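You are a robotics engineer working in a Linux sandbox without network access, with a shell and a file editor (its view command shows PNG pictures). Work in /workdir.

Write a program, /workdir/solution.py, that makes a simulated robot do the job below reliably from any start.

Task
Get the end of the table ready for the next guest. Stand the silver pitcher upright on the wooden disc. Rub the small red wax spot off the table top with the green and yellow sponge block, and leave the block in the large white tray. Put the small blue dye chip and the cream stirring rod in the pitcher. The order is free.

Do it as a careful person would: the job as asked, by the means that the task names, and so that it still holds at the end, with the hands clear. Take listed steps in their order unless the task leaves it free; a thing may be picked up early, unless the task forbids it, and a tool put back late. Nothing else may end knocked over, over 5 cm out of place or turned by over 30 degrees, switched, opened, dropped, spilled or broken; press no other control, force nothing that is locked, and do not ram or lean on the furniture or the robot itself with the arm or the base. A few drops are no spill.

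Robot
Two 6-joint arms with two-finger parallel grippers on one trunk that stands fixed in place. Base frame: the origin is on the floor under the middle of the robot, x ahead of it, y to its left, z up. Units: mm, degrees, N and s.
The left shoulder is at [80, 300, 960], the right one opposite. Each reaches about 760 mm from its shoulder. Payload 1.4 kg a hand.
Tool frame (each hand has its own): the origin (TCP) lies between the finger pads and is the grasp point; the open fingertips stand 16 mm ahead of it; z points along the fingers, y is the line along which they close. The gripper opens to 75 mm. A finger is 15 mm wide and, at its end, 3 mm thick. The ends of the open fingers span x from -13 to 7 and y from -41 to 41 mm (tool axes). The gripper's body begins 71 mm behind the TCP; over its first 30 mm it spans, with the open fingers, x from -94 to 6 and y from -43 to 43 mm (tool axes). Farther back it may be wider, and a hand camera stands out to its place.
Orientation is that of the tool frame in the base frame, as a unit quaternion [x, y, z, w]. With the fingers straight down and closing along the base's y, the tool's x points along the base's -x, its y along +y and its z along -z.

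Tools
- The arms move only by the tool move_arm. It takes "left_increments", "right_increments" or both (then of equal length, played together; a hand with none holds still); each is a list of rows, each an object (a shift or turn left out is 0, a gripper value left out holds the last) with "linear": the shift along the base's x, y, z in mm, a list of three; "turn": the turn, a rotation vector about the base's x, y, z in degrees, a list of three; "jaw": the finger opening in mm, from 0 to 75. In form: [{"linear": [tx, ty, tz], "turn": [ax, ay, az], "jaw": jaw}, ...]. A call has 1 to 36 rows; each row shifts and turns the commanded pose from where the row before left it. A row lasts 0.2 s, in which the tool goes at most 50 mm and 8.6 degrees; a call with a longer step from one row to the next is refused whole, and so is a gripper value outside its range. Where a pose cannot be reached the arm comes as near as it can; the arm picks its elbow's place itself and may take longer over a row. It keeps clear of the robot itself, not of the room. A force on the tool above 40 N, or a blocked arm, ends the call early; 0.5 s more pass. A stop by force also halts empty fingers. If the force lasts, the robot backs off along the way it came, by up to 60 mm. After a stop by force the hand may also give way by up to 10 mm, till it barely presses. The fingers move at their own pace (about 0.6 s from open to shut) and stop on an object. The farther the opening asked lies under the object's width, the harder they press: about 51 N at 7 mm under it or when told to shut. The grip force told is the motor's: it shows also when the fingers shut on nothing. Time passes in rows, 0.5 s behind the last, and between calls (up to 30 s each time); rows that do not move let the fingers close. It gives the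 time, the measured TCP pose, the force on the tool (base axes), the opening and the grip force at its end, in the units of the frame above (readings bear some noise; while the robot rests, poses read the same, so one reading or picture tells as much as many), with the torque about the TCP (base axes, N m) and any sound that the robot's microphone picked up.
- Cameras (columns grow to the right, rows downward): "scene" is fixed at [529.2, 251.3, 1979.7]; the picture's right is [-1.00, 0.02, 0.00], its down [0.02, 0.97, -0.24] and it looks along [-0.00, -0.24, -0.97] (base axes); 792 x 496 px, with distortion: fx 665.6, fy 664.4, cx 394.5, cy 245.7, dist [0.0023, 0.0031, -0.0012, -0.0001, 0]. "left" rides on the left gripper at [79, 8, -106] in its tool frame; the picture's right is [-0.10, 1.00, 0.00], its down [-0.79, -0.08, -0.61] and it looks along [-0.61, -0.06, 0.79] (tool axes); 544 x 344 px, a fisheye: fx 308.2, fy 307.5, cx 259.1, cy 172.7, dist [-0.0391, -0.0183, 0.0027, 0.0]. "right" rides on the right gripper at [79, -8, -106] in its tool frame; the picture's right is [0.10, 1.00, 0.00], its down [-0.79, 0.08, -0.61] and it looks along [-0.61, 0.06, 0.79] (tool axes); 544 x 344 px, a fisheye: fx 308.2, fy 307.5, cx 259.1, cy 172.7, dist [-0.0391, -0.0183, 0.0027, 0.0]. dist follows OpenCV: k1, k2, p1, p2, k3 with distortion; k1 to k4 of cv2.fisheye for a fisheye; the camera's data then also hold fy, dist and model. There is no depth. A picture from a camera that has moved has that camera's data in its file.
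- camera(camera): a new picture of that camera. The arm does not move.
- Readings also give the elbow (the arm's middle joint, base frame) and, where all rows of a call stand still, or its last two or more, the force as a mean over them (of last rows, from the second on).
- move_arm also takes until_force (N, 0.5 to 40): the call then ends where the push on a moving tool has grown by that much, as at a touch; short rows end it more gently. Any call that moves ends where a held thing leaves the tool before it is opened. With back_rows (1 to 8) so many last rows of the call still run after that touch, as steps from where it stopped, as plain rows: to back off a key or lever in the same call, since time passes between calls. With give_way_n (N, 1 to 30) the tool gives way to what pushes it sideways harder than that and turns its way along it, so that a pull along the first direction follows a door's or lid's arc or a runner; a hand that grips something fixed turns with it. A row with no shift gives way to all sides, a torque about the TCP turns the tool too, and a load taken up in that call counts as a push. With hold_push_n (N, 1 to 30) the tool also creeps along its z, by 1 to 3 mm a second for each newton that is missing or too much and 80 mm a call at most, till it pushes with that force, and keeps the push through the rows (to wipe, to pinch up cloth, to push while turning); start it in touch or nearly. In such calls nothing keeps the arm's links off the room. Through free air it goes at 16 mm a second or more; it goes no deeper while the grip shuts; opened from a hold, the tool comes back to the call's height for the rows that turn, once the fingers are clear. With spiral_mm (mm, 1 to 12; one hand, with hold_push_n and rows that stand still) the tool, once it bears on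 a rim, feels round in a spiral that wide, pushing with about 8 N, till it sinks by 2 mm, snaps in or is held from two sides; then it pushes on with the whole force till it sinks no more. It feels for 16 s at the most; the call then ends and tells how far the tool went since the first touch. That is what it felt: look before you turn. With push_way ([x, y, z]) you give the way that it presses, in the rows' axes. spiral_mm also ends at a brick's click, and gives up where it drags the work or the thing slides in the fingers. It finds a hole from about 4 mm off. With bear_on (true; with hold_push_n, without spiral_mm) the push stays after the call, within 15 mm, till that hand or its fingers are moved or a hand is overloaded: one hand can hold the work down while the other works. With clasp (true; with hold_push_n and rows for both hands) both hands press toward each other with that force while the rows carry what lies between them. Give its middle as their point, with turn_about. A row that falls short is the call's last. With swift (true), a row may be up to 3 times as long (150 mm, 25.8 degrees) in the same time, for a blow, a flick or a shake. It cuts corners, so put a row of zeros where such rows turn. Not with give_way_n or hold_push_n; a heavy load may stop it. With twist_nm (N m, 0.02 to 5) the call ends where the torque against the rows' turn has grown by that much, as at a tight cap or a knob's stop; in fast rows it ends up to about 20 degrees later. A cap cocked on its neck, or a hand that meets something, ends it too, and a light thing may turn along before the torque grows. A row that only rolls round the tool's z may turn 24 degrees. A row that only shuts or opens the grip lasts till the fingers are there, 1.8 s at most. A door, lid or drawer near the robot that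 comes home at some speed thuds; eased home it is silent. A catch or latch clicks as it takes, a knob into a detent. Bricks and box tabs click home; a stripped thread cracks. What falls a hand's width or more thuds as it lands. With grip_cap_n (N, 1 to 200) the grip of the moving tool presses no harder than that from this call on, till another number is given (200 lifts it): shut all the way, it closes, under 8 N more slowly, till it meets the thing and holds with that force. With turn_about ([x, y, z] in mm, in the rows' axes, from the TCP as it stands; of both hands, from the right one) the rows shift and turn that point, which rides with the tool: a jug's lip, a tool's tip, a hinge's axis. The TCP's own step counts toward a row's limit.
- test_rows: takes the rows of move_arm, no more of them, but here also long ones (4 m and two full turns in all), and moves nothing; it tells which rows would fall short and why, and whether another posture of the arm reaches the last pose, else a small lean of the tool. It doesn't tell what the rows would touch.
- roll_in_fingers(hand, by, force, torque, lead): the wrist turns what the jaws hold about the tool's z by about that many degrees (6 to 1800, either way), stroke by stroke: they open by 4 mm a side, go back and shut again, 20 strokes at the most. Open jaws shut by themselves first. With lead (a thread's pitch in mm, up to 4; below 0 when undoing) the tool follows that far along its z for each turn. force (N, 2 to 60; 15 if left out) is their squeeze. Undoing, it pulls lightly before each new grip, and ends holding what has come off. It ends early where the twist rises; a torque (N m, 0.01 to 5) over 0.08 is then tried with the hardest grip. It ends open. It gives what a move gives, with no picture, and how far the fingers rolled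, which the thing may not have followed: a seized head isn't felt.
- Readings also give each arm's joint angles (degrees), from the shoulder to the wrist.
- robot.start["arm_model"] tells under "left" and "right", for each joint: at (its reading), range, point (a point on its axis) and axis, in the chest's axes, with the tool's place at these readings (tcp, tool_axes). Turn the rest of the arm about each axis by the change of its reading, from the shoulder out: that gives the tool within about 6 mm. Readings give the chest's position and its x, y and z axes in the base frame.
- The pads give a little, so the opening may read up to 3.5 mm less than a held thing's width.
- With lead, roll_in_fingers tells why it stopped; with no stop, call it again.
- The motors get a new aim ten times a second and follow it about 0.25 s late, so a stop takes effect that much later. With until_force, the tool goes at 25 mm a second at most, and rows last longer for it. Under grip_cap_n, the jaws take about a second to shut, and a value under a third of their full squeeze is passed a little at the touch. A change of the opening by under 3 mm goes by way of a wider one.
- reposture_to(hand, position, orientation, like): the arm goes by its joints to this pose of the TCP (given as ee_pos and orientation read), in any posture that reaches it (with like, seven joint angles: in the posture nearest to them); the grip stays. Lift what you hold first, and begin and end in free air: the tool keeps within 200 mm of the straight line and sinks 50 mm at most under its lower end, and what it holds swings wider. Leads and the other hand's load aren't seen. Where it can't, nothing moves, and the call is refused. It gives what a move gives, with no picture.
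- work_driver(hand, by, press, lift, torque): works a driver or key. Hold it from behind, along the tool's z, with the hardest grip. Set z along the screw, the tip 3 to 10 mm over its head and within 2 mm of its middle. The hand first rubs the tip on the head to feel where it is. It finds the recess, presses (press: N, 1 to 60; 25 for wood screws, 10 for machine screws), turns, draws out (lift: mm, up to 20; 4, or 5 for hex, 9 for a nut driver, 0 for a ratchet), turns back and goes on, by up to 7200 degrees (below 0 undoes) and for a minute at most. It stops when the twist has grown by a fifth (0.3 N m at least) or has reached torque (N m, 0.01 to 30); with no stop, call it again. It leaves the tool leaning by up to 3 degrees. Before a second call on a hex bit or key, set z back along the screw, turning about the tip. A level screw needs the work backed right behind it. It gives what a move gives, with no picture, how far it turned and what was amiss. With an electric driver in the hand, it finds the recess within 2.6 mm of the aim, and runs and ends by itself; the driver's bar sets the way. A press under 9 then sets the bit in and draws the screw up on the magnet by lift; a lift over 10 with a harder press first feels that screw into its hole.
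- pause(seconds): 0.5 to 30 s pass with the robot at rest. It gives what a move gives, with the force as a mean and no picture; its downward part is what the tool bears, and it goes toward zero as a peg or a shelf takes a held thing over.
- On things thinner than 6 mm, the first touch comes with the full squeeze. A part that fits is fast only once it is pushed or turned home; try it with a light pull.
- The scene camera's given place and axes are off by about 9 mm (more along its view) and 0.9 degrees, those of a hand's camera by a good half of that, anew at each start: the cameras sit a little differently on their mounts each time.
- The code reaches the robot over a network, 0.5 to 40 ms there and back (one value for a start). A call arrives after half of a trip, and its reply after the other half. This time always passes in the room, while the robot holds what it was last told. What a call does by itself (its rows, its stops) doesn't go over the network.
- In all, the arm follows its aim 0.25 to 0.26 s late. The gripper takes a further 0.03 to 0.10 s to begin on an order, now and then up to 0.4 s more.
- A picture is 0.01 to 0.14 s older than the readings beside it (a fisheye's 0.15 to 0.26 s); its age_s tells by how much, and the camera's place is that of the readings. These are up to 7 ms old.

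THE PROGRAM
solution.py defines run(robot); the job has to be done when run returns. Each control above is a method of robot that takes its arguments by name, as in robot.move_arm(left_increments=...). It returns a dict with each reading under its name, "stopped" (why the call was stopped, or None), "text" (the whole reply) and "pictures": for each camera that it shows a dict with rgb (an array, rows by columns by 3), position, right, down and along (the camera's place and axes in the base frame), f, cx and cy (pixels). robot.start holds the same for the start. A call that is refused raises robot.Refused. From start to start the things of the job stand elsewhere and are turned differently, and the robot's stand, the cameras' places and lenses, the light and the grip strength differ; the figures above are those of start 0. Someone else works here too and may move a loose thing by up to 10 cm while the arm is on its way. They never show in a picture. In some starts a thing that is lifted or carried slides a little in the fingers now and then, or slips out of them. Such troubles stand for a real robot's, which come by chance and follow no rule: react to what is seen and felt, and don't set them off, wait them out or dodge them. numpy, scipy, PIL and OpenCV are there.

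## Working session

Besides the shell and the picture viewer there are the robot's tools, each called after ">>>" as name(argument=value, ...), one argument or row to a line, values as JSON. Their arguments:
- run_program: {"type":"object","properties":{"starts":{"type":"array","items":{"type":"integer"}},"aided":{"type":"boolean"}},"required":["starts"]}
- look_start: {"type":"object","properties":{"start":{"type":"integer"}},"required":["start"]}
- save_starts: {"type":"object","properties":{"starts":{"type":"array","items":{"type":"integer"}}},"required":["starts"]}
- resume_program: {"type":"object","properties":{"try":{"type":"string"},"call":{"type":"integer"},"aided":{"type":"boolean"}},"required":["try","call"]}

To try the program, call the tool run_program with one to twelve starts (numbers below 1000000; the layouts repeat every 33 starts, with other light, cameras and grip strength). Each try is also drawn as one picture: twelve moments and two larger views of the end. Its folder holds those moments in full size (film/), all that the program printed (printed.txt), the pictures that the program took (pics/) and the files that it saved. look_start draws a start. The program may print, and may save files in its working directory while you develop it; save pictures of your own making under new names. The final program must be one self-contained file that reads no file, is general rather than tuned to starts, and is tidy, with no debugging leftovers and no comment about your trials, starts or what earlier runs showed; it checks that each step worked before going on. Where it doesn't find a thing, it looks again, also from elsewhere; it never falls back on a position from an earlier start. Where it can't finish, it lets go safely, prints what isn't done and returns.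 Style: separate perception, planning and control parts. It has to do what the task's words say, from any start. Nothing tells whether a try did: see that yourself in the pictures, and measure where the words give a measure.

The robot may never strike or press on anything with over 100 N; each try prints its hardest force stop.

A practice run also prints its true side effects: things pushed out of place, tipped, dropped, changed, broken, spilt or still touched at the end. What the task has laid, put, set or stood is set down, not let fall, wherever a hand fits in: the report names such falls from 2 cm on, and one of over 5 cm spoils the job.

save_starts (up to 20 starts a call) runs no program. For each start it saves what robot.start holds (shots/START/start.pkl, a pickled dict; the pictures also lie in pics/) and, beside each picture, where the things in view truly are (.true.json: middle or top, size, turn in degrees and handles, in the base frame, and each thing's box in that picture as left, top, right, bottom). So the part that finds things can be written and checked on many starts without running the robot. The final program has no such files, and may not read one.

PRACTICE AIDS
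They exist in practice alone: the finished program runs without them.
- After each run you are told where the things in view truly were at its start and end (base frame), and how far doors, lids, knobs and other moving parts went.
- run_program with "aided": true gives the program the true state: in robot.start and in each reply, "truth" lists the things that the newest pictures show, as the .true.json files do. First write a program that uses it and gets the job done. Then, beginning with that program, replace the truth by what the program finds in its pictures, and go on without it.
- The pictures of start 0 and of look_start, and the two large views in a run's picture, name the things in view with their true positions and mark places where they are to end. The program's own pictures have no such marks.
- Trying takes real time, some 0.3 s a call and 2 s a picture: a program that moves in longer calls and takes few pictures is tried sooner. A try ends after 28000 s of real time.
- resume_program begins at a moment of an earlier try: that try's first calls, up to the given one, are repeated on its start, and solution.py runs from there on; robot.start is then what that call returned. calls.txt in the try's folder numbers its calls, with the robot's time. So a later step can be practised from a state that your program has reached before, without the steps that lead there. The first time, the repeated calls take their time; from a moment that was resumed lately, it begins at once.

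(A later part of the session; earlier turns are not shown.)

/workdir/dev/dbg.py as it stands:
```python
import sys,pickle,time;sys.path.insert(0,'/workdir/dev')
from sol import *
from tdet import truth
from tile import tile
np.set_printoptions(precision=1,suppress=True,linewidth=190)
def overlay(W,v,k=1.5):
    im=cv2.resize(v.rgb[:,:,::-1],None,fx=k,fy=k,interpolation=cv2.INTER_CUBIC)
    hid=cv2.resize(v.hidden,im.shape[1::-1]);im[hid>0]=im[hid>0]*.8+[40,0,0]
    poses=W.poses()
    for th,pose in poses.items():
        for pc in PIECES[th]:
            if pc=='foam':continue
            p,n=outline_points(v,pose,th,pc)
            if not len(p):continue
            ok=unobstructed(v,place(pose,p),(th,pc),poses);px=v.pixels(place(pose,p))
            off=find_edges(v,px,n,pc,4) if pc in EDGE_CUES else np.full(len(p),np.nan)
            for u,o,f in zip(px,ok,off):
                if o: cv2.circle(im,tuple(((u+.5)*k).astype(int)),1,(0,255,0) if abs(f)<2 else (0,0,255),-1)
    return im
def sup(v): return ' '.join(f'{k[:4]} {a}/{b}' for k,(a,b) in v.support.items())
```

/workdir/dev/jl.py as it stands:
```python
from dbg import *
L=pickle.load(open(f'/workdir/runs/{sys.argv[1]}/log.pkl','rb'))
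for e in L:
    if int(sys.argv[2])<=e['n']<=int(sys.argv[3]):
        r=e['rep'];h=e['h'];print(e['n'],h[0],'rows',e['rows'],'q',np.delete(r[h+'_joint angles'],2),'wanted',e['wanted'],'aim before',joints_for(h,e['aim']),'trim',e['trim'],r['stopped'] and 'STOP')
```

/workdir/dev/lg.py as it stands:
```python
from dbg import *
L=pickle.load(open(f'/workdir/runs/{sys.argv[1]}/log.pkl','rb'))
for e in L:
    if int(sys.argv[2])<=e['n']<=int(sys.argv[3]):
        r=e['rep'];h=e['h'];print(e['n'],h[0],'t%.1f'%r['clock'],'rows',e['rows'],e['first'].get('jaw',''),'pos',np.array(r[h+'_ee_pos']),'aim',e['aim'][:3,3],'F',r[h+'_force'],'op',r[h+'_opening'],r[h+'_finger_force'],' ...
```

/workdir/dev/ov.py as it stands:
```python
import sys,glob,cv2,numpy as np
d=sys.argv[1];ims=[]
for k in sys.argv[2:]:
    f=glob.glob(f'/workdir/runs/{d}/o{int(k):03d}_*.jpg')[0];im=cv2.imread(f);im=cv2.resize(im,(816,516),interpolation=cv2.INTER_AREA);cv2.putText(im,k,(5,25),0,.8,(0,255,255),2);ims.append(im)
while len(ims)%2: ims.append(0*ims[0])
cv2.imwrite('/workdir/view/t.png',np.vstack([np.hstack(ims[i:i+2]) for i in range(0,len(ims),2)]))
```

```bash
cd /workdir/dev; python3 lg.py 029_start42028 141 162 | cut -c1-170; python3 jl.py 029_start42028 148 161|cut -c1-200; echo; python3 lg.py 029_start42028 191 204| cut -c1-170;  python3 jl.py 029_start42028 194 202|cut -c1-200; python3 lg.py 029_start42028 215 254| cut -c1-170
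```

```text
141 l t274.3 rows 4  pos [ 299.8  450.1 1099. ] aim [ 300.1  452.2 1100.3] F [3.0, 2.2, 2.8] op 46.0 0.1 lean 25.0 
142 l t279.4 rows 22  pos [ 331.3 -134.1 1075.9] aim [ 300.3  450.  1100. ] F [-0.4, 4.0, -1.9] op 46.0 0.0 lean 70.3 
145 l t282.1 rows 7  pos [ 350.3 -151.  1033.7] aim [ 329.8 -137.5 1074. ] F [-2.7, 4.6, -0.9] op 46.0 0.1 lean 70.6 
148 l t284.5 rows 7  pos [ 365.  -163.8 1022.3] aim [ 353.6 -154.9 1033. ] F [-2.1, 3.7, -0.1] op 46.0 0.0 lean 70.3 
149 l t286.4 rows 7  pos [ 381.2 -178.7 1016.9] aim [ 368.4 -166.9 1021.9] F [-3.1, 4.1, -1.8] op 46.0 0.0 lean 70.8 
150 l t287.7 rows 4  pos [ 382.3 -178.9 1015.4] aim [ 384.1 -181.3 1013.8] F [-0.2, -0.6, 1.3] op 46.0 0.1 lean 71.1 
151 l t289.0 rows 4  pos [ 380.4 -177.4 1011.3] aim [ 382.7 -178.2 1005. ] F [0.1, -0.7, 1.3] op 46.0 0.1 lean 70.3 
152 l t290.7 rows 5  pos [ 380.8 -177.2 1011.7] aim [ 379.7 -176.4 1001.3] F [0.2, -0.3, -0.4] op 20.0 59.9 lean 70.3 
153 l t293.5 rows 9  pos [ 380.9 -177.6 1011.8] aim [ 381.  -177.9 1010.8] F [0.6, 0.3, -0.7] op 20.0 59.4 lean 70.4 stopped in row 9 (left hand): the arm was blocked; th
154 l t296.3 rows 9  pos [ 382.5 -177.8 1012.8] aim [ 380.9 -177.6 1011.8] F [0.1, 0.5, 0.4] op 20.0 59.9 lean 70.7 stopped in row 9 (left hand): the arm was blocked; the
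155 l t299.4 rows 8  pos [ 386.7 -183.4 1026.2] aim [ 382.5 -177.8 1012.8] F [0.6, 0.1, -0.3] op 20.0 60.1 lean 73.1 stopped in row 8 (left hand): the arm was blocked; th
156 l t302.2 rows 9  pos [ 389.4 -187.  1034.6] aim [ 386.7 -183.4 1026.2] F [0.4, -0.1, -0.2] op 20.0 60.0 lean 74.7 stopped in row 9 (left hand): the arm was blocked; t
157 l t305.7 rows 9  pos [ 392.1 -189.9 1041.9] aim [ 389.4 -187.  1034.6] F [0.8, 1.1, -0.8] op 20.0 60.1 lean 76.2 stopped in row 9 (left hand): the arm was blocked; th
158 l t308.5 rows 9  pos [ 394.9 -192.4 1048.2] aim [ 392.1 -189.9 1041.9] F [-0.1, 0.5, 0.4] op 20.0 60.1 lean 77.7 stopped in row 9 (left hand): the arm was blocked; th
159 l t310.1 rows 3  pos [ 392.2 -188.1 1032.9] aim [ 394.9 -192.4 1048.2] F [0.8, 0.5, -0.5] op 20.0 60.5 lean 74.5 stopped in row 3 (left hand): the arm was blocked; th
160 l t311.6 rows 4  pos [ 393.5 -190.3 1037.7] aim [ 392.2 -188.1 1032.9] F [-1.9, 2.5, 0.0] op 41.9 0.1 lean 75.8 
161 l t314.1 rows 10  pos [ 365.1 -165.7 1060.6] aim [ 392.4 -188.7 1031.6] F [3.0, -3.1, 0.2] op 41.9 0.0 lean 78.0 
162 l t319.5 rows 24  pos [ 300.9  445.2 1112.6] aim [ 360.3 -160.5 1051.8] F [-1.5, -2.7, -2.6] op 41.9 0.1 lean 27.1 
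148 l rows 7 q [ 61.   18.7  99.9  -8.1 106.4   7.3] wanted [ 60.9  18.8  99.8  -8.3 106.4   7.2] aim before [ 61.5  15.2 102.2  -7.1 106.4   7.5] trim [ 0.1  0.2 -0.3  0.2  0.2  0.2] None
149 l rows 7 q [ 60.2  23.4  95.1  -8.5 106.    7. ] wanted [ 60.1  23.5  95.5  -8.9 105.7   6.8] aim before [ 60.8  19.6  99.   -8.4 106.4   7.1] trim [ 0.   0.2 -0.3  0.2  0.2  0.2] None
150 l rows 4 q [ 59.9  23.5  95.5  -9.3 105.3   6.8] wanted [ 60.1  23.5  95.5  -8.9 105.6   6.7] aim before [ 60.   24.3  94.7  -9.1 105.5   6.6] trim [-0.   0.3 -0.2 -0.   0.1  0.1] None
151 l rows 4 q [ 60.2  23.5  95.7  -8.7 106.    6.6] wanted [ 60.   23.5  95.7  -8.9 105.6   6.7] aim before [ 59.9  24.3  95.8  -9.3 105.3   6.5] trim [ 0.1  0.3 -0.2  0.2  0.2  0. ] None
152 l rows 5 q [ 60.2  23.5  95.7  -8.7 106.    6.7] wanted [ 60.2  23.5  95.7  -8.7 106.    6.6] aim before [ 60.3  24.2  96.   -8.4 106.2   6.5] trim [-0.   0.2 -0.2  0.1  0.   0.1] None
153 l rows 9 q [ 60.1  23.5  95.7  -8.9 105.9   6.6] wanted [ 60.2  23.5  95.7  -8.7 106.    6.6] aim before [ 60.2  23.7  95.5  -8.6 106.    6.7] trim [-0.   0.2 -0.2  0.1  0.   0.1] STOP
154 l rows 9 q [ 60.   23.7  95.6  -9.2 105.9   6.4] wanted [ 60.1  23.5  95.7  -8.9 105.9   6.6] aim before [ 60.2  23.6  95.6  -8.7 106.    6.7] trim [-0.   0.2 -0.2  0.1  0.   0.1] STOP
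155 l rows 8 q [ 60.   23.8  94.3 -10.5 106.    6.3] wanted [ 60.   23.7  95.6  -9.2 105.9   6.4] aim before [ 60.1  23.7  95.6  -9.2 106.    6.4] trim [-0.   0.2 -0.2  0.1  0.   0.1] STOP
156 l rows 9 q [ 60.   24.   93.6 -11.6 106.1   6.3] wanted [ 60.   23.8  94.3 -10.5 106.    6.3] aim before [ 60.   23.8  94.3 -10.5 105.9   6.3] trim [-0.   0.2 -0.2  0.1  0.   0.1] STOP
157 l rows 9 q [ 60.   24.2  92.9 -12.7 106.5   6.3] wanted [ 60.   24.   93.6 -11.6 106.1   6.3] aim before [ 59.9  24.   93.5 -11.6 106.    6.3] trim [-0.   0.2 -0.2  0.1  0.   0.1] STOP
158 l rows 9 q [ 59.9  24.4  92.5 -14.1 106.6   6.3] wanted [ 60.   24.2  92.9 -12.7 106.5   6.3] aim before [ 60.   24.2  92.9 -12.8 106.4   6.3] trim [-0.   0.2 -0.2  0.1  0.   0.1] STOP
159 l rows 3 q [ 59.9  24.7  92.8 -11.3 106.5   6.6] wanted [ 59.9  24.4  92.5 -14.1 106.6   6.3] aim before [ 59.9  24.4  92.5 -14.  106.5   6.3] trim [-0.   0.2 -0.2  0.1  0.   0.1] STOP
160 l rows 4 q [ 59.9  24.7  92.8 -12.7 106.4   6.6] wanted [ 59.9  24.7  92.8 -11.3 106.5   6.6] aim before [ 59.8  24.7  92.8 -11.3 106.4   6.5] trim [-0.   0.2 -0.2  0.1  0.   0.1] None
161 l rows 10 q [ 61.6  15.7 101.8 -14.8 108.2   7. ] wanted [ 61.6  15.4 101.8 -12.2 108.    7.3] aim before [ 59.9  24.9  92.6 -11.2 106.5   6.7] trim [-0.   0.2 -0.2  0.1  0.   0.1] None

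191 l t370.6 rows 14  pos [ 433.4  208.7 1012.9] aim [ 297.7  444.8 1106.7] F [-3.8, 1.0, -2.8] op 36.9 0.0 lean 6.8 
194 l t373.1 rows 4  pos [435.9 211.2 987.3] aim [431.  211.6 997.6] F [4.4, -1.3, 2.1] op 36.9 0.0 lean 7.3 
197 l t376.0 rows 8  pos [438.4 213.3 968.7] aim [432.  215.3 976.6] F [4.8, 0.5, 1.1] op 36.9 0.1 lean 8.7 
198 l t377.5 rows 5  pos [439.3 214.9 970.2] aim [434.8 217.8 957.7] F [3.8, -1.3, 0.7] op 36.9 0.0 lean 8.9 
199 l t379.0 rows 5  pos [437.9 216.2 967.8] aim [435.1 219.4 958.2] F [0.0, -0.4, 0.0] op 36.9 0.1 lean 8.6 
200 l t380.5 rows 5  pos [439.  216.8 968.1] aim [435.3 220.4 957.1] F [-1.6, -1.1, 0.8] op 36.9 0.1 lean 8.8 
201 l t382.0 rows 5  pos [439.6 219.  978.1] aim [435.4 221.1 950.2] F [-2.0, -0.3, -1.9] op 36.9 0.0 lean 8.9 
202 l t383.7 rows 5  pos [440.  221.2 987.9] aim [439.  224.2 966.1] F [-2.2, 0.7, -3.2] op 53.0 0.2 lean 9.2 
203 l t386.4 rows 11  pos [ 452.7  221.  1047. ] aim [439.9 225.8 976.1] F [-4.7, 0.0, -4.2] op 53.0 0.0 lean 12.1 
204 l t389.9 rows 14  pos [ 298.3  450.4 1112.7] aim [ 439.7  226.2 1029.3] F [2.7, -0.2, 3.0] op 53.0 0.0 lean 29.5 
194 l rows 4 q [  8.1  15.5  85.7  71.9  92.3 107.4] wanted [  7.1  14.3  89.2  68.3  90.6 105.9] aim before [  7.3  15.4  83.6  74.9  90.6 106.3] trim [-1.1 -0.5  2.  -1.4 -1.5 -1.3] None
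197 l rows 8 q [  7.5  14.6  91.3  65.7  91.9 106.6] wanted [  6.8  14.4  94.3  62.9  90.5 105.9] aim before [  5.9  13.2  91.7  66.6  88.7 104.3] trim [-1.5 -1.   2.  -2.  -2.  -1.9] None
198 l rows 5 q [  7.1  14.4  91.4  65.5  91.7 106.7] wanted [  6.8  14.4  94.3  62.9  90.5 105.9] aim before [  5.2  12.9  96.8  60.5  88.2 103.7] trim [-1.7 -1.1  2.  -2.  -2.  -2. ] None
199 l rows 5 q [  7.   14.2  92.   65.2  91.6 106.8] wanted [  6.8  14.4  94.3  62.9  90.5 106. ] aim before [  4.9  12.8  96.8  60.5  88.2 103.6] trim [-1.9 -1.   2.  -2.  -2.  -2. ] None
200 l rows 5 q [  6.8  14.4  91.8  65.2  91.6 106.7] wanted [  6.8  14.4  94.3  62.9  90.5 106.1] aim before [  4.8  13.   96.8  60.5  88.2 103.7] trim [-2.  -0.9  2.  -2.  -2.  -2. ] None
201 l rows 5 q [  6.9  14.4  89.4  67.6  92.4 107.1] wanted [  6.8  14.4  91.8  65.2  91.6 106.7] aim before [  4.7  14.1  96.8  60.5  88.2 103.8] trim [-2.  -0.9  2.  -2.  -2.  -2. ] None
202 l rows 5 q [  7.   14.4  87.   70.   93.5 107.7] wanted [  6.9  14.4  89.4  67.6  92.4 107.1] aim before [  4.8  13.5  93.8  63.2  89.6 104.7] trim [-2.  -0.9  2.  -2.  -2.  -2. ] None
215 l t414.1 rows 5  pos [ 304.   453.1 1113.5] aim [ 298.6  457.  1095.8] F [1.8, 1.6, 2.0] op 36.8 0.0 lean 30.8 
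216 l t418.7 rows 20  pos [428.7 286.6 970.8] aim [ 299.9  456.7 1101.4] F [-1.8, -2.1, -1.8] op 36.8 0.0 lean 49.8 
219 l t421.2 rows 4  pos [433.1 267.6 955.3] aim [427.3 288.5 955.3] F [5.1, 1.2, 0.7] op 36.8 0.1 lean 49.1 
222 l t423.9 rows 7  pos [431.3 253.  936.1] aim [429.7 270.3 944.3] F [3.7, 2.2, 0.5] op 36.8 0.1 lean 48.9 
223 l t425.2 rows 4  pos [431.1 250.  938.3] aim [427.2 256.5 925.8] F [3.8, 1.1, 0.4] op 36.8 0.1 lean 49.0 
224 l t426.5 rows 4  pos [430.7 250.  937.4] aim [428.  254.  927.6] F [1.4, 0.1, 0.8] op 36.8 0.0 lean 48.8 
225 l t427.8 rows 4  pos [430.7 250.1 936.5] aim [428.3 253.9 925.7] F [0.2, 0.5, 1.0] op 36.8 0.0 lean 48.8 
226 l t429.7 rows 7  pos [433.1 233.3 923.7] aim [428.1 253.7 921.4] F [4.2, 2.5, 1.0] op 36.8 0.0 lean 49.0 
227 l t431.0 rows 4  pos [431.8 230.2 925. ] aim [429.1 235.2 912.4] F [0.5, 0.7, -0.4] op 36.8 0.1 lean 49.0 
228 l t432.3 rows 4  pos [434.2 230.  925.2] aim [428.8 233.  914.1] F [-4.3, -1.2, -0.7] op 36.8 0.0 lean 49.1 
229 l t433.6 rows 4  pos [434.1 229.1 923.2] aim [432.6 233.3 909.2] F [-1.2, 0.3, 0.9] op 36.8 0.0 lean 49.1 
230 l t435.9 rows 4  pos [433.3 228.6 924.8] aim [430.3 232.8 906.1] F [-0.5, -0.6, 0.6] op 14.5 38.4 lean 49.8 
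231 l t437.7 rows 6  pos [424.2 233.8 943.8] aim [430.8 230.9 912.4] F [-0.2, -0.6, -1.3] op 14.5 38.9 lean 49.5 
232 l t439.0 rows 4  pos [424.  234.3 944.7] aim [423.9 239.5 935.9] F [1.4, 0.9, -0.1] op 14.5 38.0 lean 49.3 
233 l t440.3 rows 4  pos [425.4 233.9 944.7] aim [421.8 239.1 933.8] F [3.5, 0.1, 0.0] op 14.5 38.2 lean 49.0 
235 l t445.4 rows 17  pos [ 485.8  233.8 1141.8] aim [421.9 238.1 933.6] F [-3.5, -0.3, -2.5] op 14.5 38.0 lean 44.8 
238 l t451.1 rows 16  pos [ 574.7  179.1 1230.2] aim [ 485.8  236.3 1131.2] F [-4.9, 2.0, -4.6] op 14.5 38.4 lean 62.1 
241 l t454.4 rows 6  pos [ 573.1  177.8 1230.2] aim [ 574.5  182.8 1215.7] F [5.1, -3.0, 4.7] op 14.5 38.9 lean 61.6 
242 l t456.1 rows 6  pos [ 572.6  180.1 1228.1] aim [ 566.8  183.5 1225.7] F [3.6, -1.9, 2.8] op 14.5 37.7 lean 61.3 
243 l t457.8 rows 6  pos [ 572.9  180.8 1229. ] aim [ 567.1  187.2 1224.5] F [5.3, -2.2, 3.6] op 14.5 38.5 lean 61.2 
244 l t459.5 rows 6  pos [ 573.3  184.  1229.6] aim [ 567.2  188.9 1224. ] F [1.2, -1.0, 0.0] op 14.5 38.0 lean 61.2 
245 l t461.0 rows 5  pos [ 570.3  182.7 1265. ] aim [ 567.9  189.7 1224.5] F [-5.6, 2.9, -7.2] op 14.5 37.9 lean 61.3 
246 l t461.9 rows 33  pos [ 563.5  183.8 1295.2] aim [ 567.8  186.7 1254.3] F [-3.3, 1.6, -3.2] op 14.5 37.7 lean 64.0 
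247 l t463.2 rows 4  pos [ 565.2  182.6 1271.9] aim [ 561.4  182.7 1302.3] F [-18.9, 8.2, -26.0] op 14.5 38.4 lean 59.8 
248 l t463.9 rows 7  pos [ 568.6  180.9 1254.8] aim [ 557.2  185.2 1308.7] F [5.7, -2.5, 5.8] op 14.5 38.3 lean 57.2 stopped in row 1 (left hand): the force on the tool p
249 l t466.4 rows 10  pos [ 515.7  194.1 1276.9] aim [ 568.6  180.9 1254.8] F [3.6, -1.7, 5.2] op 14.5 38.0 lean 60.9 
250 l t471.8 rows 24  pos [ 298.5  452.8 1101.8] aim [ 517.3  193.  1267.6] F [1.4, 0.0, 2.1] op 14.5 38.1 lean 24.9 
252 l t475.9 rows 4  pos [ 296.3  453.8 1102.1] aim [ 300.1  451.6 1093. ] F [-0.6, 0.5, -1.0] op 36.5 0.0 lean 24.7 
253 l t480.9 rows 22  pos [ 384.3   12.7 1041.1] aim [ 297.5  452.6 1098.8] F [-3.3, 2.1, -1.4] op 36.5 0.0 lean 44.9 
```

```bash
cd /workdir; grep -v "NOTE None" runs/029_start42028/full.txt | cut -c1-170 | sed -n 126,152p; cd dev; python3 ov.py 029_start42028 60 61 63 76 77 78
```

```text
   after: pit(-14,-1,-0) dis(-14,0,-1) tra(-14,2,0) rod(-16,1,-0) spo(-13,1,-0) inside {'chip'} wax 0 
STEP #214 t410 rod>pitcher 1.4 l/49
  66 #217 t419 left tabl 26/65 tray 9/18 pitc 35/46 rod 45/47 | pit(-14,-1,-1) dis(-14,0,-1) tra(-14,2,0) rod(-15,0,0) spo(-14,1,-0)
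  67 #218 t419 scene tabl 79/81 tray 72/72 spon 34/34 pitc 42/59 rod 45/47 | pit(-14,-1,-1) dis(-14,0,-1) tra(-14,2,0) rod(-16,0,0) spo(-14,1,-0)
  68 #220 t421 left tabl 29/65 tray 4/16 pitc 25/35 rod 42/44 | pit(-14,-1,-1) dis(-15,0,-1) tra(-14,2,0) rod(-16,0,0) spo(-14,1,-0)
  69 #221 t421 scene tabl 78/81 tray 71/72 spon 34/34 pitc 41/59 rod 45/47 | pit(-14,-1,-1) dis(-15,0,-1) tra(-14,2,0) rod(-16,0,0) spo(-14,1,-0)
     grip err [-2.2 -0.4  0.8] 0.6 force [-1.2  0.3  0.9]
  70 #234 t440 left tabl 17/60 tray 19/20 pitc 47/56 rod 11/12 | pit(-15,-1,-1) dis(-14,0,-1) tra(-14,2,0) rod(-16,0,15) spo(-14,1,-0)
     held rod 14.5 38.2 [-3.6  1.6 14.4  0.1 -4.1 -4.7]
  71 #236 t445 left tabl 39/42 tray 6/21 spon 16/16 pitc 49/76 rod 1/12 | pit(-15,-0,-1) dis(-15,0,-1) tra(-14,2,0) rod(-27,-6,9) spo(-14,1,-0)
     held rod 14.5 38.0 [-3.7  1.4 14.5  0.1 -4.1 -4.6]
  72 #237 t445 scene tabl 78/81 tray 72/72 spon 34/34 pitc 42/59 rod 3/32 | pit(-15,-0,-1) dis(-15,0,-1) tra(-14,2,0) rod(-27,-6,9) spo(-14,1,-0)
     held rod 14.5 38.0 [-3.7  1.4 14.5  0.1 -4.1 -4.6]
  73 #239 t451 left tabl 16/59 tray 12/21 pitc 5/26 rod 1/14 | pit(-15,-0,-1) dis(-15,0,-1) tra(-14,2,0) rod(-26,-3,-7) spo(-14,1,-0)
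     held rod 14.5 38.4 [-3.7  1.4 14.4  0.1 -4.1 -4.6]
  74 #240 t451 scene tabl 75/78 tray 71/72 spon 34/34 pitc 41/58 rod 6/34 | pit(-15,-0,-1) dis(-15,0,-1) tra(-14,2,0) rod(-26,-3,-7) spo(-14,1,-0)
     held rod 14.5 38.4 [-3.7  1.4 14.4  0.1 -4.1 -4.6]
With the rod: the left hand does not get to its place.
   RECOVER #244 the left hand does not get to its place
In setting the rod down: no place for it is in reach.
In lowering the rod: the left arm cannot go that way.
   #248 NOTE stopped in row 1 (left hand): the force on the tool passed its limit at 40 N (the readings are from after the stop); the commanded pose is now the measured o
In opening the fingers: the left arm was stopped: stopped in row 1 (left hand): the force on the tool passed its limit at 40 N (the readings are from after the stop); the
  75 #251 t472 scene tabl 78/81 tray 71/72 spon 34/34 pitc 41/59 rod 3/24 | pit(-15,-1,-1) dis(-15,0,-1) tra(-14,2,0) rod(262,-309,-131) spo(-14,1,-0)
   after: pit(-15,-1,-1) dis(-15,0,-1) tra(-14,2,0) rod(47,-564,-131) spo(-14,1,-0) inside {'chip'} wax 0 
STEP #251 t472 rod>pitcher 2.8 l/38
  76 #254 t481 left tabl 19/23 tray 27/51 spon 30/30 pitc 7/7 rod 18/49 | pit(-14,-0,-1) dis(-15,0,-1) tra(-14,2,0) rod(-367,-905,900) spo(-14,1,-0)
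```

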